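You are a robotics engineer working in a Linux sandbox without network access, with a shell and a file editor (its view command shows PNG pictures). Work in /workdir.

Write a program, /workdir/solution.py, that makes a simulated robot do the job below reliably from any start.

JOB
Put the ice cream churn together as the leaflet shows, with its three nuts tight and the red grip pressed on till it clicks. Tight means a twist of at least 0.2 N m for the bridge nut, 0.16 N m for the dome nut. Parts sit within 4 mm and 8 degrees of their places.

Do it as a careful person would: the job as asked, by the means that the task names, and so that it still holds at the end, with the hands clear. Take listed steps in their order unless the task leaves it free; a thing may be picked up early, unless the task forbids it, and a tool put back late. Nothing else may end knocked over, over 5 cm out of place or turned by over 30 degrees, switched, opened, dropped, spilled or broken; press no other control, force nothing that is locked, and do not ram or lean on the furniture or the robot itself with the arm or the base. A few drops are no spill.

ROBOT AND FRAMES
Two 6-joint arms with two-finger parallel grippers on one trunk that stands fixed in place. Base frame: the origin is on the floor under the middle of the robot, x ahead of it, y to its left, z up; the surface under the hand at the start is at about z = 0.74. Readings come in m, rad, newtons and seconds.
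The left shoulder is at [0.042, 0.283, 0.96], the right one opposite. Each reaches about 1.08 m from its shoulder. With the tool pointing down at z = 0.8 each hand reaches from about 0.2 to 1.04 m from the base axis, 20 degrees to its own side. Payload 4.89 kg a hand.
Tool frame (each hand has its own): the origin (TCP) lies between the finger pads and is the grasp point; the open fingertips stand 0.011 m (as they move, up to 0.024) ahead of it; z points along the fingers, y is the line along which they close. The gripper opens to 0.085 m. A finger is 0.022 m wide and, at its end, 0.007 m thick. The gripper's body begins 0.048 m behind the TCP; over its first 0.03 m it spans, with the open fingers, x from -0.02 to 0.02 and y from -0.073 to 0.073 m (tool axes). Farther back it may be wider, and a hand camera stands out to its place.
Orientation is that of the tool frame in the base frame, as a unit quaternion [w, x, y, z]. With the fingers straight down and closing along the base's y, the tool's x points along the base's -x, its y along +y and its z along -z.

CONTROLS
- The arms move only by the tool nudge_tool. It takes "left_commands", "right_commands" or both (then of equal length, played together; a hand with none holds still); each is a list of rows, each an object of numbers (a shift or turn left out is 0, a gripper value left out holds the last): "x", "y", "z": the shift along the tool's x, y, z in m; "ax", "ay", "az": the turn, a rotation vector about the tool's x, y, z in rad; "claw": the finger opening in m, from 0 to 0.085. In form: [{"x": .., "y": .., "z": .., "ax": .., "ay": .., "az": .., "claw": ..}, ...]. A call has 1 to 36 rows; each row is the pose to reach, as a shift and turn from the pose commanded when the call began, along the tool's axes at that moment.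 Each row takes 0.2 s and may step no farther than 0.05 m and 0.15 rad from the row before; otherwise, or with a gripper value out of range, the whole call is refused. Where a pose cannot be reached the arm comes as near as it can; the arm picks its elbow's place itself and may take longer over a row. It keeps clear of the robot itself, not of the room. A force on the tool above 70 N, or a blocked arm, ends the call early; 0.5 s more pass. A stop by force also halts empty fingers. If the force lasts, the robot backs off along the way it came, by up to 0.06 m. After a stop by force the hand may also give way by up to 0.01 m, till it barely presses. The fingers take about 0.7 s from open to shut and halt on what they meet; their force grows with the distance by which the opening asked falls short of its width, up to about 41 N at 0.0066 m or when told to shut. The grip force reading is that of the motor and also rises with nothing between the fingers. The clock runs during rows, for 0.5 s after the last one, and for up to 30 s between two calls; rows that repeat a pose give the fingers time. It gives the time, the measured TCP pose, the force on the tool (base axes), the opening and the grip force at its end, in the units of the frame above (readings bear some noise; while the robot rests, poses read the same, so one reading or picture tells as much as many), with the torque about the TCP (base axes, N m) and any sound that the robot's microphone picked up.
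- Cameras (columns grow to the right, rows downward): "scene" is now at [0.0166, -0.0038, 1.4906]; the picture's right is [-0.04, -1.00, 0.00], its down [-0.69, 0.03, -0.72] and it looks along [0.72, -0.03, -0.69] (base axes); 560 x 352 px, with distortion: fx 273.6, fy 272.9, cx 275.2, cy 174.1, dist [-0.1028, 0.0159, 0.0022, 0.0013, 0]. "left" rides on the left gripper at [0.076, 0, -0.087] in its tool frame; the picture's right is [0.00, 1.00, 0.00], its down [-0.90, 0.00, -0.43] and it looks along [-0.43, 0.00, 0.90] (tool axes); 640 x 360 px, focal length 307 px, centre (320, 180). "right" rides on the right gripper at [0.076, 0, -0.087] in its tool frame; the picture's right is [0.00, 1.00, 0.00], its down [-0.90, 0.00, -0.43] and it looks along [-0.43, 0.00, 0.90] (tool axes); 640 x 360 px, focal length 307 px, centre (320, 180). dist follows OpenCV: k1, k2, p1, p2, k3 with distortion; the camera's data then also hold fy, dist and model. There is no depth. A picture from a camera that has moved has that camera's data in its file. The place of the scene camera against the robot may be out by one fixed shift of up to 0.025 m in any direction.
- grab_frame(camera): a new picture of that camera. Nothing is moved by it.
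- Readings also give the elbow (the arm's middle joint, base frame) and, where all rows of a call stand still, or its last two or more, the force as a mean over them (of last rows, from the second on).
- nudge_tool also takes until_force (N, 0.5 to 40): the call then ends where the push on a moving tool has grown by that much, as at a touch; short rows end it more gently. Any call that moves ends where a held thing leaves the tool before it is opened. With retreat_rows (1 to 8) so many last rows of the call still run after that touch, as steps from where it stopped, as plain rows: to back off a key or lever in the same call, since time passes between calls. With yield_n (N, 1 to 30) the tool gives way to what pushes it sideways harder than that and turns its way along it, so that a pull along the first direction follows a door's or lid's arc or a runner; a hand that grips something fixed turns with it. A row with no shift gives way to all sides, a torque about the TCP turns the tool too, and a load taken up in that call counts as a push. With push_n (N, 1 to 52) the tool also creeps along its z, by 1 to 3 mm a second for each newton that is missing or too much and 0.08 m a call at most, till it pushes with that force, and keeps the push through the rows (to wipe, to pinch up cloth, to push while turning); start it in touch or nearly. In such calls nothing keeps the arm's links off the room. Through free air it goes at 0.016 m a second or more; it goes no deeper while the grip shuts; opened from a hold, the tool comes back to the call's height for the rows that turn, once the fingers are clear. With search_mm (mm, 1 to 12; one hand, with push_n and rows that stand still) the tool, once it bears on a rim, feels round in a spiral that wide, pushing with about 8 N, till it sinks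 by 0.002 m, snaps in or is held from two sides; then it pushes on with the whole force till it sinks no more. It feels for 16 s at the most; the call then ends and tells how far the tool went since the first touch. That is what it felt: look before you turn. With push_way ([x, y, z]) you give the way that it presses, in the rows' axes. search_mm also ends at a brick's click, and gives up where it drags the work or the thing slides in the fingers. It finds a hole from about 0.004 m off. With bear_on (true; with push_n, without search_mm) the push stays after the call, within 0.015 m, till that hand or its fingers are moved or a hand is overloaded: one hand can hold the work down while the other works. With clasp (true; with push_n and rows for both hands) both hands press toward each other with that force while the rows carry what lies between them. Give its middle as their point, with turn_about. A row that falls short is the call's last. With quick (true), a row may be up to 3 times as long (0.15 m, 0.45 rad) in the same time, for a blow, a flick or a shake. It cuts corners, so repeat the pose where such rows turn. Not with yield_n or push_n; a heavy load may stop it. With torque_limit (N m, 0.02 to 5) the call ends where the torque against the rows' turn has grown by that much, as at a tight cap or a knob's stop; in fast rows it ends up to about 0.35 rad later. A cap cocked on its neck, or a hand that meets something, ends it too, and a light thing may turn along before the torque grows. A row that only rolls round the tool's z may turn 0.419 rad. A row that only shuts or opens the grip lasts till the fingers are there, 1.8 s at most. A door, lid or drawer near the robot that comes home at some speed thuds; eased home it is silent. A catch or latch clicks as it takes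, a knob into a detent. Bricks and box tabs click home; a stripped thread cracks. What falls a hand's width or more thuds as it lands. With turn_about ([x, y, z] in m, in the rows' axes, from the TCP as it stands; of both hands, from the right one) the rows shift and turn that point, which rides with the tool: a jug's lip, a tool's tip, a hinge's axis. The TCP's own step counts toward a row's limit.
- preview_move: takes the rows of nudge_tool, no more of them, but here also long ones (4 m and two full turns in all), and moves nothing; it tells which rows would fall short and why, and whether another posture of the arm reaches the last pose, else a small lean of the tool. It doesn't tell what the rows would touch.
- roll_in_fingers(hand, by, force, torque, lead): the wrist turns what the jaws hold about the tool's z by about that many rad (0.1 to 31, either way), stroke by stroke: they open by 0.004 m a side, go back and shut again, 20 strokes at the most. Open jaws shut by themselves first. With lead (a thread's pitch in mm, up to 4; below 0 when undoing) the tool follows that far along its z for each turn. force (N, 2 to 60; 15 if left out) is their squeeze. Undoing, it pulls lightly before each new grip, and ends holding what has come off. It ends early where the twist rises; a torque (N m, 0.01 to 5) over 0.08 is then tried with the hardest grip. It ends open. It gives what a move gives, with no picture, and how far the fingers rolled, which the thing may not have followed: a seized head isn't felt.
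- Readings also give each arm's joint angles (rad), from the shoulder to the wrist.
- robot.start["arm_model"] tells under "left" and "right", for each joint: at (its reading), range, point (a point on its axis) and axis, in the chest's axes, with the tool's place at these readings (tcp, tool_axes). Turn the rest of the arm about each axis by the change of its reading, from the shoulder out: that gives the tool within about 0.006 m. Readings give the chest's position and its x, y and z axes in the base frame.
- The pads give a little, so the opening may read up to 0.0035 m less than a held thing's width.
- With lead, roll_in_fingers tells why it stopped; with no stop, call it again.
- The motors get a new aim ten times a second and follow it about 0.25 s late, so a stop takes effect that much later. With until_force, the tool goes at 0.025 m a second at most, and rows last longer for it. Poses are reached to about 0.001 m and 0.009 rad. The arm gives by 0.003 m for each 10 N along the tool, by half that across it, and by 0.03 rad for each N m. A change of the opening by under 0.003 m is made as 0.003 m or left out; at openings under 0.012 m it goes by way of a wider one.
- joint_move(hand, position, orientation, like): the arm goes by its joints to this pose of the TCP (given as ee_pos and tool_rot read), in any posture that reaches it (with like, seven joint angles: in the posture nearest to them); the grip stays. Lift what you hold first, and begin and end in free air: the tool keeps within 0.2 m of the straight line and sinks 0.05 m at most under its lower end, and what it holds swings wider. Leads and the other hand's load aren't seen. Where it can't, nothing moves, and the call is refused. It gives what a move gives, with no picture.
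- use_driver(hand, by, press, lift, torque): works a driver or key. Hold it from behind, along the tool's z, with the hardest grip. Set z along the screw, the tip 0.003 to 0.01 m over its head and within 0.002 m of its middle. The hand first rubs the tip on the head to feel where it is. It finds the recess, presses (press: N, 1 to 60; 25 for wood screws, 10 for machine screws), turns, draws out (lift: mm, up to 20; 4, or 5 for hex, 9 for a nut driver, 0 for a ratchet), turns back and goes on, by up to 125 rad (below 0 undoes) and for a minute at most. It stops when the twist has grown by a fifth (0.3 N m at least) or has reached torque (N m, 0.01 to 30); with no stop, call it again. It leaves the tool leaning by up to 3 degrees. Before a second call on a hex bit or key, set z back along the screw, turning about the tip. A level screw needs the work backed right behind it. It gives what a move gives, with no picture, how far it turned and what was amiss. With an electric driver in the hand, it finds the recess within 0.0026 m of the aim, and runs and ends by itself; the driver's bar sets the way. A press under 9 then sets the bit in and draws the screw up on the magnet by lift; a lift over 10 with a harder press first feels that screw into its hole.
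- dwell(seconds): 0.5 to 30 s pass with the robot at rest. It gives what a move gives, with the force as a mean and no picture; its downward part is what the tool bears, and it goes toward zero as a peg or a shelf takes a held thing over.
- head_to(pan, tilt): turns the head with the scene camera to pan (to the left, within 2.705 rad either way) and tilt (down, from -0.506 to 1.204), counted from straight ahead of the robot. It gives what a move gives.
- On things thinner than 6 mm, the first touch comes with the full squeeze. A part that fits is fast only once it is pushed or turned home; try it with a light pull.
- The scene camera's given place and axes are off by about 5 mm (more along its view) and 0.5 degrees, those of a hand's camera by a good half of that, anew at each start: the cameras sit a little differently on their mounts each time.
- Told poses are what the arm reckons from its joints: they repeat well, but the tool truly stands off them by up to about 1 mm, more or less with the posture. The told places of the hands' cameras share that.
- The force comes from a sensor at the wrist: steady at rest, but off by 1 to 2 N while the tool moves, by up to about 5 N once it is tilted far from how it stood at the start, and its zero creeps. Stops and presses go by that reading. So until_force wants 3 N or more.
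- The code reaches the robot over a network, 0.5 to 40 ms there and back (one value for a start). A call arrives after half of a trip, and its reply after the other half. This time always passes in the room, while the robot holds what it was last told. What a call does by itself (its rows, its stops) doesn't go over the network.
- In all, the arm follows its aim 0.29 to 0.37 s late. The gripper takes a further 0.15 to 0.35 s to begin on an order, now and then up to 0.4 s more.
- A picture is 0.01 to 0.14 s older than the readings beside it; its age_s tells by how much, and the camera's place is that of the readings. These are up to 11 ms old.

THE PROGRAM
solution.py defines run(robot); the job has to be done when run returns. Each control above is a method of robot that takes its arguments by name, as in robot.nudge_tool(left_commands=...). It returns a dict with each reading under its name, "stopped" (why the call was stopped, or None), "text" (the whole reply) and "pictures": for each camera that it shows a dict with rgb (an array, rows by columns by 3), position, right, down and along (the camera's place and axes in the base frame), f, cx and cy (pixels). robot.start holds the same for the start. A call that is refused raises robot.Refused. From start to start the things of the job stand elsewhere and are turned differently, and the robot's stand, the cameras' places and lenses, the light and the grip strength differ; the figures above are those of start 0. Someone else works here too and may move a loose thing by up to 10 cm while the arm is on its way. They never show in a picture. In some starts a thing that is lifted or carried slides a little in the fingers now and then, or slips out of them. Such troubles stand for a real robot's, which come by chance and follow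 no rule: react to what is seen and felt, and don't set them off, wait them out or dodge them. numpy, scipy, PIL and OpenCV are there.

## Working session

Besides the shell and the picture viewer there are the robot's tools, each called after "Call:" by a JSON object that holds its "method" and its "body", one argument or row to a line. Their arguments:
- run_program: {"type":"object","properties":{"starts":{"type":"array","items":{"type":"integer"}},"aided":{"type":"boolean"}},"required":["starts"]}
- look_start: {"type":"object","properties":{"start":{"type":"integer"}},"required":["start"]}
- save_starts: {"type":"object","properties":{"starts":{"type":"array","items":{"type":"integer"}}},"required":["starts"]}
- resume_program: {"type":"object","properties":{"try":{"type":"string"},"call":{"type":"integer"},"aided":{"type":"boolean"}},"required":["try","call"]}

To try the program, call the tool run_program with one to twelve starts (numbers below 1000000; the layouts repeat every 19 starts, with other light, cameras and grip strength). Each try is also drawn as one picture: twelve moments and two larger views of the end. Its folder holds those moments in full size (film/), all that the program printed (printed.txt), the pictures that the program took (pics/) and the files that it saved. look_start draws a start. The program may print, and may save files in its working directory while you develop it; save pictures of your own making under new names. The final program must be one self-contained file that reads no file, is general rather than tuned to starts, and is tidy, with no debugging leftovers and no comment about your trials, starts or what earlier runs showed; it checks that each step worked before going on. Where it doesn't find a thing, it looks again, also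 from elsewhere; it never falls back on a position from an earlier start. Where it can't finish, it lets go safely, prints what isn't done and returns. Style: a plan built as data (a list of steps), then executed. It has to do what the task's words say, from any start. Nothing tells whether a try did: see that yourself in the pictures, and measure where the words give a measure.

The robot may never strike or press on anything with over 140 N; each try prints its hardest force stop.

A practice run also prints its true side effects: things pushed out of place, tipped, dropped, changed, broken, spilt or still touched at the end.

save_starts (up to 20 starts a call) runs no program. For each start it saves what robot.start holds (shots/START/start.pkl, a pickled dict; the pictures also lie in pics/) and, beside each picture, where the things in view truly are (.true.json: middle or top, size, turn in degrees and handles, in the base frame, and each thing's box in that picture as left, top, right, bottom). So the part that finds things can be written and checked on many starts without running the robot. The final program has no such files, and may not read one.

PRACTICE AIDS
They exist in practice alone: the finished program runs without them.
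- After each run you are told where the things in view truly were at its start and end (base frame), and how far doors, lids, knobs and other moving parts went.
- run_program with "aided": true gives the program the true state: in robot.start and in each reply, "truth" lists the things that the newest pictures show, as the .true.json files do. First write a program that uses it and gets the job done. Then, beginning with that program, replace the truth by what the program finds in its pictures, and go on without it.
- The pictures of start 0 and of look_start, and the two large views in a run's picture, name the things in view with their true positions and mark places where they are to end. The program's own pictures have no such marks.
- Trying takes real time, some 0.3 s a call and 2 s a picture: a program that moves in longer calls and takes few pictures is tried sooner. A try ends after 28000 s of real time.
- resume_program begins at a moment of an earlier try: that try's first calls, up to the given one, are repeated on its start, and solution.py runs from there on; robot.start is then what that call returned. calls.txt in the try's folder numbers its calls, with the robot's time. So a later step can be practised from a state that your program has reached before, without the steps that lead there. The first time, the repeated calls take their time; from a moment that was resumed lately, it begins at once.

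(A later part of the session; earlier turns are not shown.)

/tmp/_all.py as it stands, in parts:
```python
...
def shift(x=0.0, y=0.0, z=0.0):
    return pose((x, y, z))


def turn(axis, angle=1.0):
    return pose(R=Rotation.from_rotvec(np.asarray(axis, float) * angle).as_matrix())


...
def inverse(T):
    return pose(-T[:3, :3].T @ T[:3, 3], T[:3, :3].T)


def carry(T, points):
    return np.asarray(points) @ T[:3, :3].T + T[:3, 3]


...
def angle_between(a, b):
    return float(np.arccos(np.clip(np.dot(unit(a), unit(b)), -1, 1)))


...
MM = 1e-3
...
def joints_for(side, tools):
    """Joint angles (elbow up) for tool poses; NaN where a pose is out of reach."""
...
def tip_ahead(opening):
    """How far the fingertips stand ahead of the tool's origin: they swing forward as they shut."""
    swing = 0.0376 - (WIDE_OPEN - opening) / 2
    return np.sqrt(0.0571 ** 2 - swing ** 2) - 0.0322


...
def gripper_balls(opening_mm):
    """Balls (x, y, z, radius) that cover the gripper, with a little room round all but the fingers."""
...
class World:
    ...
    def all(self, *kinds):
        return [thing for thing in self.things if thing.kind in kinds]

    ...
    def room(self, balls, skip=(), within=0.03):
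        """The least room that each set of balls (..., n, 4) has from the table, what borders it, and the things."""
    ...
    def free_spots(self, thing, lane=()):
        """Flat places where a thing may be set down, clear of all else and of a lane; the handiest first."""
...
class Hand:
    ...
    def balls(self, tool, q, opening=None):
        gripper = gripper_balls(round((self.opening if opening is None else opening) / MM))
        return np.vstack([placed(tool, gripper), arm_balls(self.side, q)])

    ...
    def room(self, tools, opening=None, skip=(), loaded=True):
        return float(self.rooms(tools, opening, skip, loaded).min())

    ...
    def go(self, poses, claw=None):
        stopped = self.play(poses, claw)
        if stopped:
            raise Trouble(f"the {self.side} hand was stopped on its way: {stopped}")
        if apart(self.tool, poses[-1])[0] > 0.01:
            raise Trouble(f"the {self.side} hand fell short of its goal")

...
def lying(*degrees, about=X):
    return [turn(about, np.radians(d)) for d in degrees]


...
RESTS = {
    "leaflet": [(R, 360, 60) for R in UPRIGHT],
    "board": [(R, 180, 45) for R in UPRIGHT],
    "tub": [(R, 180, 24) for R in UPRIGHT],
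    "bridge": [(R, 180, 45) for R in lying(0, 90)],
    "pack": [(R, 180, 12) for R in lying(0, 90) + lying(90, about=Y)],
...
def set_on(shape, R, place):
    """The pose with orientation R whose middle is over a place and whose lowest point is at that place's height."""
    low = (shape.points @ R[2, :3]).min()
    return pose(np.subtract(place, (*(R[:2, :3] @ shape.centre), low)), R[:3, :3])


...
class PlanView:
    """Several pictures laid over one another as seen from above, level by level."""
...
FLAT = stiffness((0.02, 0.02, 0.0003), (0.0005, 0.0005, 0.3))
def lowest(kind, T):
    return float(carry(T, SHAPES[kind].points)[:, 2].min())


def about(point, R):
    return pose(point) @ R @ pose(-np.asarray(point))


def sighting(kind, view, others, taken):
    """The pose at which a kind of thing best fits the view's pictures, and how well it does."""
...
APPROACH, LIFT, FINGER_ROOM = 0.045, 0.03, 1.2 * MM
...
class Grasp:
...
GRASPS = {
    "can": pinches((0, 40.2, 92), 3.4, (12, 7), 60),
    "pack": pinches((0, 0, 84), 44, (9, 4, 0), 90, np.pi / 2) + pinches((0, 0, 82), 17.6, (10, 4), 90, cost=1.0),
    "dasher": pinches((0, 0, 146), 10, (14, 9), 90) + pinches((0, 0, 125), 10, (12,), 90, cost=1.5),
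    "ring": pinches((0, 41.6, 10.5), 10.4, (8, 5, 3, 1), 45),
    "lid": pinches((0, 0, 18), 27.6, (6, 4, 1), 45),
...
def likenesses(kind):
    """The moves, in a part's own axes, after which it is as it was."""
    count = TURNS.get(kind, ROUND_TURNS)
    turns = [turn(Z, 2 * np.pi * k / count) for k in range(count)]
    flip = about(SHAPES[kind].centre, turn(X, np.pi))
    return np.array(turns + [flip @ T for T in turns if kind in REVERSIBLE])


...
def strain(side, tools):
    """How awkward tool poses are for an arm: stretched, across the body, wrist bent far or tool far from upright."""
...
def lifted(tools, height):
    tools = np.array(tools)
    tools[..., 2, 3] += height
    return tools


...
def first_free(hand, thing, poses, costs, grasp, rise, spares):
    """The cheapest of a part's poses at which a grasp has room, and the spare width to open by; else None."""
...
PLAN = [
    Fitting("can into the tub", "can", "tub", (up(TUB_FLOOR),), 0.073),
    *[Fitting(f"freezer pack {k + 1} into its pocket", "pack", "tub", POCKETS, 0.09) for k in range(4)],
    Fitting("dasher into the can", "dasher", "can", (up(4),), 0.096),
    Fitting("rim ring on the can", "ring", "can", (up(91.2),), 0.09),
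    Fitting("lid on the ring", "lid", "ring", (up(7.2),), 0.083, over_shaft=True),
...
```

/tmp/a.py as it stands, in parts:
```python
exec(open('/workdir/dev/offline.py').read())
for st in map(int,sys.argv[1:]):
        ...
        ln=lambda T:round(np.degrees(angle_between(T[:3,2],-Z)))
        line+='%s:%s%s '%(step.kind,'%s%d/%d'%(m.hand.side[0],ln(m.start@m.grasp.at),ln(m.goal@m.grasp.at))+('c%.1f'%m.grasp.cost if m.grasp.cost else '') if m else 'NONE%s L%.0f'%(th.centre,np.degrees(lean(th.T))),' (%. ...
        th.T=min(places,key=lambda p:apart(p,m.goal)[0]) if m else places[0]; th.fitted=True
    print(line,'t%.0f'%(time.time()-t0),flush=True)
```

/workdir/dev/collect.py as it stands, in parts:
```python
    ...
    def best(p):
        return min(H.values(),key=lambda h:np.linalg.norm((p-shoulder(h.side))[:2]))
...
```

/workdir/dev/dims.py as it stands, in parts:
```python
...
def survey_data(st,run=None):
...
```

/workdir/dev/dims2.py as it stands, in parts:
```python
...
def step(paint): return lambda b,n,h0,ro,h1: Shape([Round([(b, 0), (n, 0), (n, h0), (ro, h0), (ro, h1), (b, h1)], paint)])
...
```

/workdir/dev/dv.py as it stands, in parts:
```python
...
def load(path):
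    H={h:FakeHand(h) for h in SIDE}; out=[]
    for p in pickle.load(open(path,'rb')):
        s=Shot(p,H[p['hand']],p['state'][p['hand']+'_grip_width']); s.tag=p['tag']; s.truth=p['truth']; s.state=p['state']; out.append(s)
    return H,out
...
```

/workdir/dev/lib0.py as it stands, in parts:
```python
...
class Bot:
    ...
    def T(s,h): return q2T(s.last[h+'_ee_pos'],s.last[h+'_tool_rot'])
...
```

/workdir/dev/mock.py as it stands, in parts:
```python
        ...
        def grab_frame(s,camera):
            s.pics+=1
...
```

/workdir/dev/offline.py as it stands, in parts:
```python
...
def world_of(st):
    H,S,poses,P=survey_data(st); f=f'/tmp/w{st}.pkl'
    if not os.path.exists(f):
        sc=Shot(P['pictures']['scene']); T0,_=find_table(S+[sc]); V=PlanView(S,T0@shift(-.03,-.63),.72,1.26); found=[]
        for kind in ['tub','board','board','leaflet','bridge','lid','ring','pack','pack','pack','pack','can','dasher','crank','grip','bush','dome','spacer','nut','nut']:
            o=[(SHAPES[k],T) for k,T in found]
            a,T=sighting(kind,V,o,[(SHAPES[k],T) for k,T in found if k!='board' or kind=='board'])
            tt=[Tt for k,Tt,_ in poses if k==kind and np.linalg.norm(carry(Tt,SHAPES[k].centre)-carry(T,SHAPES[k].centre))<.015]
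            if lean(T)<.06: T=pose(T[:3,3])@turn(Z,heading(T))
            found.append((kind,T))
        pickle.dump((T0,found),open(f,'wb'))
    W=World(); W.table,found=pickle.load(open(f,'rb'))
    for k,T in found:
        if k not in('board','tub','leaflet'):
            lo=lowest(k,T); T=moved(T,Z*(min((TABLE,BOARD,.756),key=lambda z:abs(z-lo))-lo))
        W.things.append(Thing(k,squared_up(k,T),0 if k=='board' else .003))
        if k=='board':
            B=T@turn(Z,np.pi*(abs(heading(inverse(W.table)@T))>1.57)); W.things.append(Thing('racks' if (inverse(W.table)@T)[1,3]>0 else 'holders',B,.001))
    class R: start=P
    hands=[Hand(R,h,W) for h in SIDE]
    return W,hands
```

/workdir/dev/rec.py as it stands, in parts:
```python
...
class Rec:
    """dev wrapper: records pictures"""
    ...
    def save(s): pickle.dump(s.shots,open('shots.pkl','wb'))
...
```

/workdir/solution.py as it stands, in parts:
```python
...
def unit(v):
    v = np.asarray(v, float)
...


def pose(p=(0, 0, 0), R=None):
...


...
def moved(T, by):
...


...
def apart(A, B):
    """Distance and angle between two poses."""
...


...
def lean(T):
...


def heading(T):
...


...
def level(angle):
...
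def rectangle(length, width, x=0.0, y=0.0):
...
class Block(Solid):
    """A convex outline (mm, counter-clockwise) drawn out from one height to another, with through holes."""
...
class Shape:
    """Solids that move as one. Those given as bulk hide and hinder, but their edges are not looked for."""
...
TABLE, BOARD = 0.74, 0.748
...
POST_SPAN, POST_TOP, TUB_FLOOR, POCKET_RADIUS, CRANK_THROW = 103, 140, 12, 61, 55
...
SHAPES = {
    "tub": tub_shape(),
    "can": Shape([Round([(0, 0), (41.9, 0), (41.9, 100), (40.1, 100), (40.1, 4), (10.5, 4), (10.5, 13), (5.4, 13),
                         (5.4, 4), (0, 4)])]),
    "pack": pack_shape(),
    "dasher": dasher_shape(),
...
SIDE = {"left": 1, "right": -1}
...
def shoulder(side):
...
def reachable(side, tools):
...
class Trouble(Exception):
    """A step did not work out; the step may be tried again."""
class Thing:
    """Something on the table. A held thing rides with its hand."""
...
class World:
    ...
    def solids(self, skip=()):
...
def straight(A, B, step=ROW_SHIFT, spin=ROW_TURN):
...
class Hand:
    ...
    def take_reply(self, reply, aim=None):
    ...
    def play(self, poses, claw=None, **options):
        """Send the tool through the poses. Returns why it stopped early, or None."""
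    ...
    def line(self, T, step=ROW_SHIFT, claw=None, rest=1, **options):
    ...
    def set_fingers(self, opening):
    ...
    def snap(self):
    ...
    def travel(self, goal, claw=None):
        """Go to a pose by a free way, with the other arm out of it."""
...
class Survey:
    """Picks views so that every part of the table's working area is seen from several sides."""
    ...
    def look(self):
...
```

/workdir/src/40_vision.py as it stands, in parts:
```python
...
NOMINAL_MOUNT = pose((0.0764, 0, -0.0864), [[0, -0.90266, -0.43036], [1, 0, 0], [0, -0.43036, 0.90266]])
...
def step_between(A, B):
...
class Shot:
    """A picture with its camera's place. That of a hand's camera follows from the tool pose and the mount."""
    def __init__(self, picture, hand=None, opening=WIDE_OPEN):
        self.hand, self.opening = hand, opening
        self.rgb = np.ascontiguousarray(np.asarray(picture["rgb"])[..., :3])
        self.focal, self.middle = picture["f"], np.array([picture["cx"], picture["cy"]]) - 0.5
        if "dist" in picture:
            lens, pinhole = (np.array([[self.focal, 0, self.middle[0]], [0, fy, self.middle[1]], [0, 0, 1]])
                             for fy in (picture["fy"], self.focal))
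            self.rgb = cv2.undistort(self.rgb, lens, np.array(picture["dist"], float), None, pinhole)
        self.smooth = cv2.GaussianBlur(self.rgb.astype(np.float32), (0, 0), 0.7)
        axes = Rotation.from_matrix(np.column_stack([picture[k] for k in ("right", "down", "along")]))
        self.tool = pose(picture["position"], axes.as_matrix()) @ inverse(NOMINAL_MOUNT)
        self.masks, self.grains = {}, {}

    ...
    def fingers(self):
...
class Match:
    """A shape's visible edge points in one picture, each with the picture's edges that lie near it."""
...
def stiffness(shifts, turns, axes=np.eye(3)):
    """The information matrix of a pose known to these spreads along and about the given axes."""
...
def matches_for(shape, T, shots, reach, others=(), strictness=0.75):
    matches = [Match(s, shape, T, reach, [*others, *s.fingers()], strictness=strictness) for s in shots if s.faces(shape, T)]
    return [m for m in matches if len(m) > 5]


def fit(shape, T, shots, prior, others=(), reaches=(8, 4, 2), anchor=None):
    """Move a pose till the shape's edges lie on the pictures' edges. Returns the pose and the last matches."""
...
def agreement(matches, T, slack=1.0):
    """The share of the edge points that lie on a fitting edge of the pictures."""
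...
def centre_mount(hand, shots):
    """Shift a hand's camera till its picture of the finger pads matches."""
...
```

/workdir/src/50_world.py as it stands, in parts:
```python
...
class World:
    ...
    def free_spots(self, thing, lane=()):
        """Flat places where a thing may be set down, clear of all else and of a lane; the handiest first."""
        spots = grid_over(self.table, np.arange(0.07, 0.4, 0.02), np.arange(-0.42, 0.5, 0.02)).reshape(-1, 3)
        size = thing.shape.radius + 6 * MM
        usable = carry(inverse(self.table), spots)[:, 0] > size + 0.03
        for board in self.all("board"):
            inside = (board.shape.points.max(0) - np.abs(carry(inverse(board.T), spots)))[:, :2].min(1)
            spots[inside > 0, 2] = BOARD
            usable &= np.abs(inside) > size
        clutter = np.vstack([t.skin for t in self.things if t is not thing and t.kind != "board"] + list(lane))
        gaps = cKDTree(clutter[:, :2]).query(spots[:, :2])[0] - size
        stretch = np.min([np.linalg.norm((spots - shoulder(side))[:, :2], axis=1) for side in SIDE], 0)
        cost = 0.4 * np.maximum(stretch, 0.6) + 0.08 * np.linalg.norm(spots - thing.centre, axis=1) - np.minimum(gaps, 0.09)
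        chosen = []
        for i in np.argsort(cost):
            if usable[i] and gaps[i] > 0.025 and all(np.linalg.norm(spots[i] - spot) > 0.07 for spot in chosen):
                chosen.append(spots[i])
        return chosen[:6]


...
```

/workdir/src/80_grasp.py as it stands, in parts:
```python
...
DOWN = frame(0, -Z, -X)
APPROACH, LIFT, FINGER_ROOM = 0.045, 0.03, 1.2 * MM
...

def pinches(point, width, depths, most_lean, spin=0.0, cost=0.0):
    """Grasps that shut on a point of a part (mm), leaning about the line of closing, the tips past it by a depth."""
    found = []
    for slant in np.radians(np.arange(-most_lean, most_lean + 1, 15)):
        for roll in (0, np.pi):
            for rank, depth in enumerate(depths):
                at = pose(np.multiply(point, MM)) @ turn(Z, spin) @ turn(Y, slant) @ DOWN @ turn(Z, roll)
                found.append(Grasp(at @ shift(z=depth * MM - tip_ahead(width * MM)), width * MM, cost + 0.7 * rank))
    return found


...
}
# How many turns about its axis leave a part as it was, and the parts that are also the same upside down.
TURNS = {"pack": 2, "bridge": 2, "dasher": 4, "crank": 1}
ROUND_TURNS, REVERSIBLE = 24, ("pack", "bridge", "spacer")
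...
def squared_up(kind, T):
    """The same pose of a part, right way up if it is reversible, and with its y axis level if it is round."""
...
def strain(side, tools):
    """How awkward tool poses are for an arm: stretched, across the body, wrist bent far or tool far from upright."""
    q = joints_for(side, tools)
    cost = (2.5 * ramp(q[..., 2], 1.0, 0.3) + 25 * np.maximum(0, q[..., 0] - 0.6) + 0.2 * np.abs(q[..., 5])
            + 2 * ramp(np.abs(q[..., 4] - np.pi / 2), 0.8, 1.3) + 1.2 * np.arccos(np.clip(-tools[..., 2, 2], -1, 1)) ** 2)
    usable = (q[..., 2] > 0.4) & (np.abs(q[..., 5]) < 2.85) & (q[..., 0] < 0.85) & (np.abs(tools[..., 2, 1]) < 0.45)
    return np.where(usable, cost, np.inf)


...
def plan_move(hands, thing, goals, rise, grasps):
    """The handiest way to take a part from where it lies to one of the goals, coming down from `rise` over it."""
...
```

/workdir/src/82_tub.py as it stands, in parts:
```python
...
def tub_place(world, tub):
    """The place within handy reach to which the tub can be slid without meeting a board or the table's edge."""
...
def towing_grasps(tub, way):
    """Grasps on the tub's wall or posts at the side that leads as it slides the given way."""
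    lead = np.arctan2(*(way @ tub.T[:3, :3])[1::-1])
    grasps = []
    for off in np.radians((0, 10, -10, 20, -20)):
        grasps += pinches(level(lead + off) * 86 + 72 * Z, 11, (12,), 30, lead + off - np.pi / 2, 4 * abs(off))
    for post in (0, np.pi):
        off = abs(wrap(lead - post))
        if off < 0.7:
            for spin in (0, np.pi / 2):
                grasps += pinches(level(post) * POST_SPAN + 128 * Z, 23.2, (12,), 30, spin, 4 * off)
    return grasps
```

```bash
cd /workdir && rm /tmp/w*.pkl; python3 - <<'E'
p='dev/offline.py'; s=open(p).read()
s=s.replace("a,T=sighting(kind,V,o,","a,T=sighting(kind,PlanView(S+[sc],T0@shift(.42,-.5),.4,1.0) if kind=='leaflet' else V,o,")
s+='''
def why(hand,tool,w):
    q=joints_for(hand.side,tool); W=hand.world
    b=hand.balls(tool,q,w); r=W.room(b[:,None]); i=r.argmin(); ng=len(gripper_balls(round(w/MM)))
    who=[t.kind for t in W.things if W.room(b[i][None,None],[t])[0]>r[i]+1e-6]
    return '%.0fmm %s %s'%(r[i]*1e3,'grip%s'%np.round(carry(inverse(tool),b[i,:3])*1e3) if i<ng else 'arm%d'%(i-ng),who or 'room%s'%b[i,:3])
def skewed(G,deg):
    return [Grasp(g.at@about((0,0,tip_ahead(g.width)),turn(X,np.radians(d)))@shift(z=-back),g.width,g.cost) for g in G for d in (deg,-deg) for back in (g.width/2*np.sin(np.radians(deg)),)]
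def any_pick(hands,th,G):
    starts=th.T@likenesses(th.kind); opts=[]
    for h in hands:
        for g in G:
            c=strain(h.side,starts@g.at)+.5*strain(h.side,lifted(starts@g.at,LIFT)); opts.append((g.cost+c.min(),h,g,c))
    opts=[o for o in sorted(opts,key=first) if np.isfinite(o[0])]
    for _,h,g,c in opts:
        r=first_free(h,th,starts,c,g,LIFT,(.016,.008))
        if r: return 'ok %s lean %.0f cost %.1f'%(h.side,np.degrees(angle_between((r[0]@g.at)[:3,2],-Z)),g.cost)
    if not opts: return 'unreachable'
    return 'blocked: '+' | '.join(why(h,starts[c.argmin()]@g.at,g.width+.008) for _,h,g,c in opts[:3])
'''
open(p,'w').write(s)
p='/tmp/a.py'; s=open(p).read()
s=s.replace("        th.T=min(","        if not m: line+='\\n      -> '+any_pick(hands,th,GRASPS[step.kind])+'\\n      skew15 -> '+any_pick(hands,th,skewed(GRASPS[step.kind],15))[:30]+'\\n   '\n        th.T=min(")
s=s.replace("line+='%s:%s%s '","line+='' if m else '%s:%s%s '")
open(p,'w').write(s)
E
python3 /tmp/a.py 19 20 21 22 23 > /tmp/o1 2>&1 & python3 /tmp/a.py 24 25 26 27 28 > /tmp/o2 2>&1; wait; cat /tmp/o1 /tmp/o2
```

```text
19 table [0.575 0.015] tub [0.895 0.034]->[0.695 0.065] yaw 167 strain 1.9; blk []
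    t3
20 table [0.575 0.015] tub [ 0.759 -0.005]->[ 0.695 -0.025] yaw 170 strain 1.9; blk []
   nut:NONE[ 0.726 -0.441  0.75 ] L8 
      -> ok right lean 11 cost 1.4
      skew15 -> ok right lean 7 cost 0.7
   crank:NONE[ 0.871 -0.432  0.76 ] L9 
      -> blocked: -52mm arm12 room[ 0.722 -0.587  1.012] | -77mm arm12 room[ 0.658 -0.612  0.981] | -52mm arm12 room[ 0.722 -0.587  1.012]
      skew15 -> blocked: -3mm grip[ 5. 22. 23.
   grip:NONE[ 0.631 -0.433  0.76 ] L87 
      -> ok right lean 3 cost 0.0
      skew15 -> ok right lean 3 cost 0.0
    t5
21 table [ 0.453 -0.361] tub [ 0.603 -0.529]->[ 0.603 -0.529] yaw 48 strain 2.1; blk []
    t3
22 table [0.575 0.015] tub [ 0.876 -0.004]->[ 0.695 -0.025] yaw 168 strain 1.9; blk []
   pack:NONE[0.952 0.533 0.762] L90 
      -> ok left lean 30 cost 1.0
      skew15 -> ok left lean 16 cost 1.7
   grip:NONE[ 0.914 -0.443  0.76 ] L89 
      -> blocked: -45mm arm12 room[ 0.729 -0.58   0.986] | -45mm arm12 room[ 0.729 -0.58   0.986] | -96mm arm12 room[ 0.75  -0.631  0.997]
      skew15 -> blocked: -46mm arm12 room[ 0.7
    t5
23 table [0.575 0.015] tub [0.864 0.007]->[ 0.695 -0.035] yaw 96 strain 1.0; blk []
   dasher:NONE[ 1.06  -0.42   0.767] L90 
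      -> unreachable
      skew15 -> unreachable
   nut:NONE[ 0.741 -0.187  0.757] L0 
      -> ok right lean 15 cost 0.0
      skew15 -> ok right lean 15 cost 0.0
    t3
24 table [ 0.575 -0.035] tub [ 0.794 -0.074]->[ 0.695 -0.035] yaw 177 strain 1.9; blk []
   pack:NONE[0.8  0.42 0.75] L90 
      -> ok left lean 2 cost 0.7
      skew15 -> ok left lean 13 cost 0.7
   crank:NONE[ 0.837 -0.496  0.762] L13 
      -> blocked: -70mm arm12 room[ 0.725 -0.655  1.014] | -44mm arm12 room[ 0.664 -0.629  0.986] | -20mm arm12 room[ 0.613 -0.605  0.941]
      skew15 -> ok right lean 9 cost 1.4
   dome:NONE[ 0.924 -0.473  0.759] L5 
      -> ok right lean 19 cost 0.7
      skew15 -> ok right lean 11 cost 0.0
    t5
25 table [0.575 0.015] tub [0.852 0.006]->[ 0.695 -0.025] yaw 171 strain 1.9; blk []
   pack:NONE[0.803 0.52  0.752] L89 
      -> blocked: -7mm grip[  6. -37.   7.] ['pack'] | -7mm grip[  6. -37.   7.] ['pack'] | -10mm grip[  6. -37.  13.] ['pack']
      skew15 -> ok left lean 8 cost 0.7
   dome:NONE[ 0.912 -0.405  0.759] L4 
      -> ok right lean 18 cost 0.0
      skew15 -> ok right lean 14 cost 0.0
    t4
26 table [0.575 0.015] tub [ 0.886 -0.003]->[ 0.695 -0.055] yaw 7 strain 1.9; blk []
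   pack:NONE[0.971 0.485 0.75 ] L89 
      -> ok left lean 14 cost 0.7
      skew15 -> ok left lean 20 cost 0.7
   nut:NONE[ 0.71  -0.431  0.757] L0 
      -> ok right lean 15 cost 0.0
      skew15 -> ok right lean 15 cost 0.0
   crank:NONE[ 0.937 -0.44   0.764] L0 
      -> blocked: -16mm arm12 room[ 0.774 -0.551  0.982] | -12mm arm12 room[ 0.72  -0.547  0.931] | -16mm arm12 room[ 0.773 -0.551  0.984]
      skew15 -> ok right lean 21 cost 1.4
    t4
27 table [0.575 0.015] tub [0.83  0.018]->[ 0.695 -0.035] yaw 95 strain 1.0; blk []
   pack:NONE[1.002 0.342 0.75 ] L89 
      -> blocked: -23mm grip[  0.  24. -82.] ['pack'] | -23mm grip[  0.  24. -82.] ['pack'] | -1mm grip[10. 32. 20.] room[0.952 0.364 0.74 ]
      skew15 -> ok left lean 20 cost 0.7
   dome:NONE[ 0.838 -0.411  0.761] L15 
      -> ok right lean 0 cost 0.0
      skew15 -> ok right lean 8 cost 0.0
    t4
28 table [0.575 0.015] tub [ 0.925 -0.008]->[0.695 0.025] yaw 8 strain 1.9; blk ['ring']
   pack:NONE[0.998 0.246 0.75 ] L90 
      -> blocked: -21mm grip[ -8.  57. -59.] ['pack'] | -21mm grip[ -8.  57. -59.] ['pack'] | -19mm grip[  8.  57. -59.] ['pack']
      skew15 -> blocked: -10mm grip[ -8.  57. 
   nut:NONE[ 0.629 -0.438  0.751] L27 
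      -> ok right lean 8 cost 1.4
      skew15 -> ok right lean 24 cost 0.0
    t4
```

```bash
cd /workdir && python3 - <<'E'
p='src/80_grasp.py'; s=open(p).read()
a=s.index('def pinches'); b=s.index('# How many turns')
s=s[:a]+'''def pinches(point, width, depths, most_lean, axes=(np.eye(4),), cost=0.0):
    """Grasps that shut on a point of a part (mm) along the y of the given axes. They lean about that line by up to so
    many degrees, and the fingertips reach past the point by one of the depths, of which the first is the best."""
    found = []
    for base in axes:
        for slant in np.radians(np.arange(-most_lean, most_lean + 1, 15)):
            for roll in (0, np.pi):
                at = pose(np.multiply(point, MM)) @ base @ turn(Y, slant) @ DOWN @ turn(Z, roll)
                found += [Grasp(at @ shift(z=depth * MM - tip_ahead(width * MM)), width * MM, cost + 0.7 * rank)
                          for rank, depth in enumerate(depths)]
    return found


def spins(*degrees):
    return lying(*degrees, about=Z)


def by_the_ends(length, depths):
    return pinches((0, 0, length / 2), length, depths, 0, lying(90), 1.5)


# Grasps with which a part can be fitted, and those that are only good for moving it.
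GRASPS = {
    "can": pinches((0, 40.2, 92), 3.4, (12, 7), 60),
    "pack": pinches((0, 0, 84), 44, (9, 4, 0), 90, spins(90)),
    "dasher": (pinches((0, 0, 146), 10, (14, 9), 90, spins(0, 22.5, 45, 67.5))
               + pinches((0, 0, 122), 10, (12, 6), 90, spins(0, 22.5, 45, 67.5), 1.5)),
    "ring": pinches((0, 41.6, 10.5), 10.4, (8, 5, 3, 1), 45),
    "lid": pinches((0, 0, 18), 27.6, (6, 4, 1), 45),
    "bridge": pinches((0, 0, 5), 33.7, (8, 5, 3), 45),
    "nut": pinches((0, 0, 12.4), 27.2, (7, 4.5, 2), 90),
    "bush": pinches((0, 0, 14), 25.4, (4.5, 2, 0), 90),
    "spacer": pinches((0, 0, 6), 21, (4, 1.5, -1), 90),
    "crank": pinches((-2, 0, 6), 25, (4, 1.5, -1), 45),
    "dome": pinches((0, 0, 6), 23, (4, 1.5, -1), 90),
    "grip": pinches((0, 0, 27), 23.4, (10, 5, 2), 90),
}
SIDE_GRASPS = {
    "pack": (pinches((0, 0, 82), 17.6, (10, 4), 90) + pinches((0, 0, 47), 17.6, (10,), 45, lying(90, about=Y), 0.5)
             + pinches((0, 0, 47), 44, (6, 3), 45, [spins(90)[0] @ turn(Y, np.pi / 2)], 0.5)
             + pinches((0, 0, 47), 46, (1, -2), 45, [spins(90)[0] @ turn(Y, np.pi / 2) @ R for R in lying(12, -12)], 3)),
    "crank": (pinches((-CRANK_THROW, 0, 25), 6.4, (9, 5), 45, spins(0, 30, 60, 90, 120, 150), 0.5)
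              + pinches((-25, 0, 5.8), 11.6, (6, 3), 45, lying(90, -90), 0.5)
              + pinches((-2, 0, 6), 25, (4, 1.5), 45, lying(180), 0.5)),
    "grip": by_the_ends(39.6, (6, 3)), "nut": by_the_ends(17.8, (5, 2)), "bush": by_the_ends(20, (5, 2)),
    "spacer": by_the_ends(10.8, (6, 3)), "dome": by_the_ends(19.8, (6, 3)),
}
'''+s[b:]
s=s.replace("(np.abs(tools[..., 2, 1]) < 0.45)","(np.abs(tools[..., 2, 1]) < 0.75)")
s=s.replace("+ 1.2 * np.arccos(np.clip(-tools[..., 2, 2], -1, 1)) ** 2)","+ 1.2 * np.arccos(np.clip(-tools[..., 2, 2], -1, 1)) ** 2\n            + np.abs(tools[..., 2, 1]))")
open(p,'w').write(s)
p='src/82_tub.py'; s=open(p).read()
s=s.replace("30, lead + off - np.pi / 2, 4 * abs(off))","30, [turn(Z, lead + off - np.pi / 2)], 4 * abs(off))")
s=s.replace('''            for spin in (0, np.pi / 2):
                grasps += pinches(level(post) * POST_SPAN + 128 * Z, 23.2, (12,), 30, spin, 4 * off)''','''            grasps += pinches(level(post) * POST_SPAN + 128 * Z, 23.2, (12,), 30, spins(0, 90), 4 * off)''')
open(p,'w').write(s)
p='src/80_grasp.py'; s=open(p).read()
s=s.replace('TURNS = {"pack": 2,','TURNS = {"tub": 1, "pack": 2,')
open(p,'w').write(s)
E
cat > src/75_look.py <<'E'
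# ----------------------------------------------------------------------------- knowing where things are

STOCK = ("tub", "board", "board", "leaflet", "bridge", "lid", "ring", "pack", "pack", "pack", "pack", "can", "dasher",
         "crank", "grip", "bush", "dome", "spacer", "nut", "nut")
# The least score at which a thing counts as seen.
SURE = {"tub": 0.28, "board": 0.3, "leaflet": 0.3, "bridge": 0.4, "lid": 0.35, "ring": 0.3, "pack": 0.28, "can": 0.36,
        "dasher": 0.25, "crank": 0.36, "grip": 0.25, "bush": 0.3, "dome": 0.25, "spacer": 0.32, "nut": 0.24}
FURNISHINGS = ("board", "racks", "holders", "leaflet", "unseen")


class Eyes:
    """Finds the things, and keeps the world's picture of them true."""

    def __init__(self, robot, world, hands):
        self.robot, self.world, self.hands = robot, world, hands

    def find_table(self):
        pictures = self.robot.start["pictures"]
        scene = Shot(pictures["scene"])
        self.world.table, score = find_table([scene])
        for pan in (0.0, -0.7, 0.7):
            if score < 0.5:
                self.robot.head_to(pan=pan, tilt=0.75)
                other = Shot(self.robot.grab_frame(camera="scene")["pictures"]["scene"])
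                score, self.world.table, scene = max((score, self.world.table, scene), (*find_table([other])[::-1], other), key=first)
        return scene

    def survey(self):
        """Look the table over from above until every thing has been found."""
        world, scene = self.world, self.find_table()
        unseen = Shape([Block(rectangle(850, 1200, 425), 0, 195), Block(rectangle(350, 900, 650), 0, 290)])
        survey = Survey(world, self.hands, [Shot(self.robot.start["pictures"][hand.side], hand) for hand in self.hands])
        shots = []
        for count in (9, 4, 4):
            world.things = [Thing("unseen", world.table, 0, unseen)]
            shots += [survey.look() for _ in range(count)]
            missing = self.take_stock(shots, scene)
            if not missing:
                return
        if {"tub", "board"} & set(missing):
            raise Trouble("not found: " + ", ".join(missing))

    def take_stock(self, shots, scene):
        world, missing = self.world, []
        for hand in self.hands:
            hand.mount = NOMINAL_MOUNT
            own = [shot for shot in shots if shot.hand is hand]
            if own:
                centre_mount(hand, own[:3])
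        world.table, world.things = find_table(shots)[0], []
        view = PlanView(shots, world.table @ shift(-0.03, -0.63), 0.72, 1.26)
        for kind in STOCK:
            back = PlanView(shots + [scene], world.table @ shift(0.42, -0.5), 0.4, 1.0)
            taken = world.solids(() if kind == "board" else world.all("board", "racks", "holders"))
            score, T = sighting(kind, back if kind == "leaflet" else view, world.solids(), taken)
            log("found", kind, round(score, 2))
            if score < SURE[kind]:
                missing.append(kind)
                continue
            world.things.append(Thing(kind, squared_up(kind, T), {"board": 0, "leaflet": 0.01}.get(kind, 3 * MM)))
            if kind == "board":
                T = T @ turn(Z, np.pi * (T[:3, 0] @ world.table[:3, 0] < 0))
                fixture = max("racks", "holders", key=lambda k: agreement(matches_for(SHAPES[k], T, shots, 2), T))
                world.things.append(Thing(fixture, T, MM))
            if kind == "leaflet":
                self.calibrate(shots, world.all("tub", "board"))
        return missing

    def calibrate(self, shots, landmarks):
        for hand in self.hands:
            own = [shot for shot in shots if shot.hand is hand]
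            if own:
                calibrate(hand, own, [(thing.shape, thing.T) for thing in landmarks])

    def nearest_hand(self, point):
        return min(self.hands, key=lambda hand: np.linalg.norm(point - shoulder(hand.side)))

    def views(self, hand, target, distance, count=2, skip=()):
        shots = []
        for _ in range(count):
            shots.append(hand.view(target, distance, shots, skip=skip))
        return shots

    def search(self, thing, shots, around, span):
        """Look for a thing in a square round a place."""
        view = PlanView(shots, shift(around[0] - span, around[1] - span, TABLE), 2 * span, 2 * span)
        flat = self.world.all("board", "racks", "holders")
        return sighting(thing.kind, view, self.world.solids([thing]), self.world.solids([thing, *flat]))

    def refit(self, thing, shots):
        """Fit a loose thing closely. One that is seen to lie flat is taken to lie quite flat."""
        others = self.world.solids([thing])
        T, matches = fit(thing.shape, thing.T, shots, stiffness(0.004, 0.15), others, (4, 2, 1.5))
        score = agreement(matches, T)
        upward = max(np.vstack([T[:3, :3].T, -T[:3, :3].T]), key=lambda axis: axis[2])
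        if angle_between(upward, Z) < 0.2 and (thing.kind in TURNS or abs(T[2, 2]) > 0.9):
            levelling = turn(unit(np.cross(upward, Z)), angle_between(upward, Z))
            guess = about(carry(T, thing.shape.centre), levelling) @ T
            flat, matches = fit(thing.shape, guess, shots, stiffness(0.004, (0.0005, 0.0005, 0.15)), others, (2, 1.5))
            if agreement(matches, flat) > 0.9 * score:
                T, score = flat, agreement(matches, flat)
        thing.T = squared_up(thing.kind, T)
        return score

    def locate(self, thing, hand=None):
        """Look at a loose thing closely, and ever more widely if it is not where it was. Returns the close pictures."""
        for distance, span in ((0.0, 0.0), (0.3, 0.18), (0.38, 0.35), (0.42, 0.6)):
            if span:
                shots = self.views(self.nearest_hand(thing.centre), thing.centre, distance, 2 + int(span / 0.15))
                score, T = self.search(thing, shots, thing.centre, span)
                log("search", thing.kind, span, round(score, 2))
                if score < SURE[thing.kind]:
                    continue
                thing.T = T
            viewer = hand or self.nearest_hand(thing.centre)
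            shots = self.views(viewer, thing.centre, 0.15 + thing.shape.radius, skip=[thing])
            score, T = self.search(thing, shots, thing.centre, 0.024 + thing.shape.radius / 4)
            before = thing.T
            known = self.refit(thing, shots)
            if score > 1.1 * known:
                thing.T = T
                known = self.refit(thing, shots)
            log("locate", thing.kind, round(score, 2), round(known, 2), thing.centre, round(np.degrees(lean(thing.T))), round(lowest(thing.kind, thing.T), 4))
            if known > SURE[thing.kind]:
                return shots
            thing.T = before
        raise Trouble(f"the {thing.kind} is not to be seen")


E
cat > src/85_work.py <<'E'
# ----------------------------------------------------------------------------- handling the parts

HOVER, TOUCH, SQUEEZE = 0.014, 4.0, 0.009


class Worker:
    def __init__(self, robot):
        self.robot, self.world = robot, World()
        self.hands = [Hand(robot, side, self.world) for side in SIDE]
        self.hands[0].other, self.hands[1].other = self.hands[::-1]
        self.eyes = Eyes(robot, self.world, self.hands)

    # ---- taking and letting go

    def grip(self, thing, move, shots):
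        """Go over a thing, look once more, go down and shut the fingers on it."""
        hand, grasp = move.hand, move.grasp
        likeness = inverse(thing.T) @ move.start
        hand.travel(move.start @ grasp.at @ shift(z=-APPROACH), grasp.width + move.spare)
        shot = hand.snap()
        prior = stiffness(0.002, 0.001 if thing.kind == "tub" else 0.01)
        T, matches = fit(thing.shape, thing.T, shots + [shot], prior, self.world.solids([thing]), (3, 1.5))
        score = agreement([match for match in matches if match.shot is shot], T)
        log("pregrasp", thing.kind, round(score, 2), step_between(thing.T, T) * 1e3)
        if score < 0.6 * SURE[thing.kind]:
            raise Trouble(f"the {thing.kind} is no longer where it was")
        thing.T = T @ likeness
        tool = thing.T @ grasp.at
        stopped = hand.line(tool @ shift(z=-0.015), 0.006, until_force=5) or hand.line(tool, 0.003, until_force=5)
        if not stopped:
            hand.set_fingers(grasp.width - SQUEEZE)
        log("gripped", stopped, round(hand.opening * 1e3, 1), grasp.width * 1e3, step_between(tool, hand.tool) * 1e3, hand.force)
        if stopped or not max(0.5 * MM, grasp.width - 6 * MM) < hand.opening < grasp.width + 3 * MM:
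            self.let_go(hand, grasp.width + move.spare)
            raise Trouble(f"the fingers missed the {thing.kind}")
        hold = inverse(hand.tool) @ thing.T
        hand.load, hand.hold = thing, moved(hold, Y * (inverse(grasp.at)[1, 3] - hold[1, 3]))

    def take(self, thing, move, shots):
        hand = move.hand
        self.grip(thing, move, shots)
        hand.go(straight(hand.aim, lifted(hand.aim, LIFT), 0.006))

    def let_go(self, hand, opening):
        hand.set_fingers(opening)
        hand.load = None
        back = next((back for back in (APPROACH, 0.03, 0.015) if reachable(hand.side, hand.aim @ shift(z=-back))), 0)
        hand.line(hand.aim @ shift(z=-back), 0.01)

    def check_hold(self, hand, shots):
        """Fit how a part sits in the fingers."""
        riding = [copy.copy(shot) for shot in shots]
        for shot in riding:
            shot.tool = np.eye(4)
        shape, contact = hand.load.shape, pose((0, 0, 0.015))
        lever = np.eye(6)
        lever[:3, 3:] = np.cross(np.eye(3), hand.hold[:3, 3] - contact[:3, 3])
        prior = lever.T @ stiffness((0.002, 0.0005, 0.002), (0.02, 0.08, 0.03)) @ lever
        hold, matches = fit(shape, hand.hold, riding, prior, (), (6, 3, 1.5))
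        score = agreement(matches, hold)
        log("hold", hand.load.kind, round(score, 2), step_between(hand.hold, hold) * 1e3)
        if score > 0.5 * SURE[hand.load.kind]:
            hand.hold = hold
            hand.load.T = hand.tool @ hold
        return score

    # ---- moving things about

    def set_down(self, hand, goal, width):
        hand.travel(lifted(goal @ inverse(hand.hold), LIFT))
        self.check_hold(hand, [hand.snap()])
        tool = goal @ inverse(hand.hold)
        stopped = hand.line(lifted(tool, 0.007), 0.005, until_force=TOUCH) or hand.line(lifted(tool, -0.003), 0.001, until_force=3)
        log("set down", stopped, step_between(tool, hand.tool) * 1e3, hand.force)
        self.let_go(hand, width + 0.012)

    def put_aside(self, thing, shots, lane=()):
        """Move a thing to a free and handy place, as nearly upright as one grasp can make it."""
        spots = self.world.free_spots(thing, lane)
        for way in range(thing.kind == "dasher", len(RESTS[thing.kind])):
            R = RESTS[thing.kind][way][0]
            goals = np.array([set_on(thing.shape, turn(Z, yaw) @ R, spot) @ likeness for spot in spots[:3]
                              for yaw in np.arange(12) * np.pi / 6 for likeness in likenesses(thing.kind)[::1 if way else 99]])
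            move = plan_move(self.hands, thing, goals, LIFT, GRASPS[thing.kind] + SIDE_GRASPS.get(thing.kind, []))
            if move:
                log("aside", thing.kind, way, move.goal[:3, 3])
                self.take(thing, move, shots)
                self.set_down(move.hand, move.goal, move.grasp.width)
                return True
        return False

    def draw_tub(self):
        """Slide the tub to within handy reach, then measure it and the cameras from close by."""
        tub = self.world.all("tub")[0]
        goal = tub_place(self.world, tub)
        way = goal[:3, 3] - tub.T[:3, 3]
        if np.linalg.norm(way) > 0.02:
            lane = [carry(T, tub.shape.skin) for T in straight(tub.T, goal, 0.02)]
            shots = self.eyes.locate(tub)
            tub.margin = 0
            move = plan_move(self.hands, tub, goal[None], 0.0, towing_grasps(tub, way))
            if not move:
                raise Trouble("no grasp on the tub is in reach")
            self.grip(tub, move, shots)
            stopped = move.hand.line(moved(move.hand.aim, goal[:3, 3] - tub.T[:3, 3]), 0.008)
            log("towed", stopped, move.hand.force)
            self.let_go(move.hand, move.grasp.width + 0.016)
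        shots = []
        for hand in self.hands:
            if np.linalg.norm(tub.centre - shoulder(hand.side)) < 0.95:
                shots += self.eyes.views(hand, tub.centre, 0.25, 3, [tub])
        tub.T = fit(tub.shape, tub.T, shots, FLAT, (), (12, 6, 3))[0]
        self.eyes.calibrate(shots, [tub])
        tub.T, matches = fit(tub.shape, tub.T, shots, stiffness((0.003, 0.003, 0.001), (0.0005, 0.0005, 0.02)), (), (2, 1.5))
        tub.margin = 0
        log("tub", agreement(matches, tub.T), tub.T[:3, 3], [step_between(NOMINAL_MOUNT, h.mount) * 1e3 for h in self.hands])

    # ---- fitting a part

    def open_places(self, step):
        seat = self.world.all(step.seat)[0]
        done = [thing.T for thing in self.world.all(step.kind) if thing.fitted]
        return [place for place in step.places if all(apart(T, seat.T @ place)[0] > 0.02 for T in done)]

    def plan_fitting(self, step, thing):
        seat = self.world.all(step.seat)[0]
        goals = np.concatenate([seat.T @ place @ likenesses(step.kind) for place in self.open_places(step)])
        grasps = [grasp for grasp in GRASPS[step.kind] if not step.twist or grasp.at[2, 2] < -0.999]
        return plan_move(self.hands, thing, goals, step.entry + HOVER, grasps)

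    def fetch(self, step):
        """Take a part in a grasp with which it can be fitted, setting it down and gripping it anew where needed."""
        loose = [thing for thing in self.world.all(step.kind) if not thing.fitted]
        thing = next((thing for thing in loose[:-1] if self.plan_fitting(step, thing)), loose[-1])
        for _ in range(4):
            shots = self.eyes.locate(thing)
            thing.margin = 0
            move = self.plan_fitting(step, thing)
            if move:
                log("move", move.hand.side, move.grasp.cost, [round(np.degrees(angle_between((T @ move.grasp.at)[:3, 2], -Z))) for T in (move.start, move.goal)])
                self.take(thing, move, shots)
                return thing, move
            if not self.put_aside(thing, shots):
                break
        raise Trouble(f"no grasp on the {thing.kind} was found")

    def look_at_seat(self, hand, hover, point):
        """Two pictures of a place from either side of the hover pose, with the hand turned as it is there."""
        camera, shots = hover @ hand.mount, []
        for side in (1, -1):
            tools = [moved(hover, point - carry(camera, (side * aside, down, distance)))
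                     for distance in np.arange(0.14, 0.36, 0.02) for aside in (0.055, 0.035) for down in (0.0, -0.03, 0.03)]
            tool = next((T for T in tools if np.isfinite(strain(hand.side, T)) and hand.room(T) > 0.012), None)
            if tool is not None:
                hand.travel(tool)
                shots.append(hand.snap())
        hand.travel(hover)
        return shots if len(shots) == 2 else shots + [hand.snap()]

    def check_seat(self, hand, seat, shots):
        tilt = 0.02 if seat.kind == "dasher" else 0.002
        prior = stiffness((0.0015, 0.0015, 0.001), (tilt, tilt, 0.02 if seat.kind in TURNS else 1e-4))
        others = self.world.solids([seat, hand.load])
        T, matches = fit(seat.shape, seat.T, shots, prior, others, (4, 2, 1.5))
        score = agreement(matches, T)
        log("seat", seat.kind, round(score, 2), step_between(seat.T, T) * 1e3, T[:3, 3])
        seat.T = T

    def assemble(self, step):
        thing, move = self.fetch(step)
        hand, seat = move.hand, self.world.all(step.seat)[0]
        within = inverse(seat.T) @ move.goal
        place = min(step.places, key=lambda T: np.linalg.norm(carry(T, thing.shape.centre) - carry(within, thing.shape.centre)))
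        rise = step.entry + HOVER
        hover = lifted(move.goal @ inverse(hand.hold), rise)
        shots = self.look_at_seat(hand, hover, carry(seat.T @ place, (0, 0, step.entry * 0.8)))
        self.check_hold(hand, shots)
        for shot in shots:
            shot.load = (thing.shape, shot.tool @ hand.hold)
        self.check_seat(hand, seat, shots)
        goal = seat.T @ within
        mouth = goal[:3, 3] + step.entry * goal[:3, 2]
        if step.over_shaft:
            dasher = self.world.all("dasher")[0]
            self.check_seat(hand, dasher, shots)
            mouth = carry(dasher.T, (0, 0, 0.177)) * (1, 1, 0) + mouth * Z
        self.lower(hand, step, goal, mouth)
        if step.twist:
            self.screw(hand, step)
        self.let_go(hand, move.grasp.width + 0.007)
        thing.T = seat.T @ place
        if step.press:
            self.press(hand, thing, step)
        shot = hand.snap()
        T, matches = fit(thing.shape, thing.T, [shot], stiffness((0.001, 0.001, 0.004), (0.03, 0.03, 0.03)), self.world.solids([thing]), (6, 3, 1.5))
        log("fitted", thing.kind, round(agreement(matches, T), 2), step_between(thing.T, T) * 1e3)
        thing.fitted = True

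    def lower(self, hand, step, goal, mouth):
        """Bring a held part down on its place."""
        tool = goal @ inverse(hand.hold)
        entering = moved(tool, mouth - goal[:3, 3])
        hand.line(lifted(entering, HOVER), 0.01)
        hand.line(lifted(entering, 0.004), 0.003)
        lag = hand.aim @ inverse(hand.tool)
        log("lag", step_between(hand.tool, hand.aim) * 1e3)
        stops = [lifted(entering, -0.022), lifted(tool, step.entry - 0.03)] if step.over_shaft else []
        stops = [hand.aim] + [lag @ T for T in stops + [lifted(tool, -0.003)]]
        stopped = hand.play([T for A, B in zip(stops, stops[1:]) for T in straight(A, B, 0.0015)], until_force=TOUCH)
        log("lowered", stopped, step_between(tool, hand.tool) * 1e3, hand.force)

    def screw(self, hand, step):
        for _ in range(3):
            reply = self.robot.roll_in_fingers(hand=hand.side, by=31, torque=step.twist, lead=1.0)
            hand.take_reply(reply)
            log(reply["stopped"], reply["text"])
            if reply["stopped"]:
                break

    def press(self, hand, thing, step):
        pass


E
python3 - <<'E'
p='/workdir/src/40_vision.py'; s=open(p).read()
s=s.replace("        self.hand, self.opening = hand, opening\n","        self.hand, self.opening, self.load = hand, opening, None\n")
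s=s.replace("matches = [Match(s, shape, T, reach, [*others, *s.fingers()], strictness=strictness)","matches = [Match(s, shape, T, reach, [*others, *s.fingers(), *filter(None, [s.load])], strictness=strictness)")
open(p,'w').write(s)
E
cat > dev/harness.py <<'E'


import os, json, traceback
np.set_printoptions(precision=4,suppress=True,linewidth=200)
REC=None
def log(*a):
    a=[np.round(x,1 if np.abs(x).max()>2 or len(x)==6 else 4) if isinstance(x,np.ndarray) else x for x in a]
    print('[%d]'%(REC.n if REC else 0),*a,flush=True)
def dump(w,name,index):
    pickle.dump(dict(index=index,call=REC.n,table=w.world.table,things=[(t.kind,t.T,t.margin,t.fitted) for t in w.world.things if t.kind!='unseen'],mounts=[h.mount for h in w.hands],replies=[{k:v for k,v in h.reply.items() if k not in('pictures','truth')} for h in w.hands],aims=[h.aim for h in w.hands]),open(name,'wb'))
def restore(w,f):
    d=pickle.load(open(f,'rb')); w.world.table=d['table']; REC.n=d['call']
    for k,T,m,ft in d['things']:
        t=Thing(k,T,m); t.fitted=ft; w.world.things.append(t)
    for h,m,a in zip(w.hands,d['mounts'],d['aims']): h.mount=m; h.aim=a
    return d['index']
def run(robot):
    global REC
    REC=robot=Rec(robot); t0=time.time(); w=Worker(robot); cfg=json.load(open('/workdir/dev/cfg.json'))
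    steps=[('survey',w.eyes.survey),('tub',w.draw_tub)]+[(s.kind,functools.partial(w.assemble,s)) for s in PLAN]
    i0=restore(w,cfg['resume']) if cfg.get('resume') else 0
    try:
        for i,(name,f) in list(enumerate(steps))[i0:cfg.get('stop')]:
            dump(w,'state%d.pkl'%i,i); robot.tag=name; print('== %d %s call %d t %.0f'%(i,name,REC.n,time.time()-t0),flush=True)
            f()
        dump(w,'state%d.pkl'%(i+1),i+1); print('== end call',REC.n,time.time()-t0)
    except Exception: print(traceback.format_exc()[-900:])
    finally: robot.save()
E
cat dev/build.sh; echo '{"stop":7}' > dev/cfg.json; dev/build.sh dev/rec.py dev/harness.py; python3 -c "
import runpy;runpy.run_path('solution.py')"; python3 - <<'E'
exec(open('/workdir/dev/dims.py').read())
for st in range(19):
    P=pickle.load(open(f'/workdir/shots/{st}/start.pkl','rb')); print(round(find_table([Shot(P['pictures']['scene'])])[1],2),end=' ')
for st in range(19,29):
    H,S,poses,P=survey_data(st); T,s=find_table(S); print(st,T[:2,3],round(np.degrees(heading(T)),1),round(s,2),find_table([Shot(P['pictures']['scene'])])[0][:2,3])
E
```

```text
#!/bin/bash
cd /workdir; cat dev/head.py src/*.py "$@" > solution.py
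1.36 1.47 0.85 1.16 1.29 1.26 1.15 1.22 1.45 1.12 1.35 1.47 1.3 1.1 1.44 1.5 1.27 1.29 1.37 19 [0.575 0.015] 0.0 0.35 [0.575 0.01 ]
20 [0.575 0.015] 0.0 0.37 [0.575 0.005]
21 [ 0.453 -0.361] -45.0 0.36 [ 0.445 -0.368]
22 [0.575 0.015] 0.0 0.38 [0.565 0.035]
23 [0.575 0.015] 0.0 0.37 [0.585 0.025]
24 [ 0.575 -0.035] 0.0 0.33 [ 0.585 -0.025]
25 [0.575 0.015] 0.0 0.33 [ 0.575 -0.005]
26 [0.575 0.015] 0.0 0.4 [0.575 0.015]
27 [0.575 0.015] 0.0 0.37 [0.575 0.   ]
28 [0.575 0.015] 0.0 0.39 [0.565 0.035]
```

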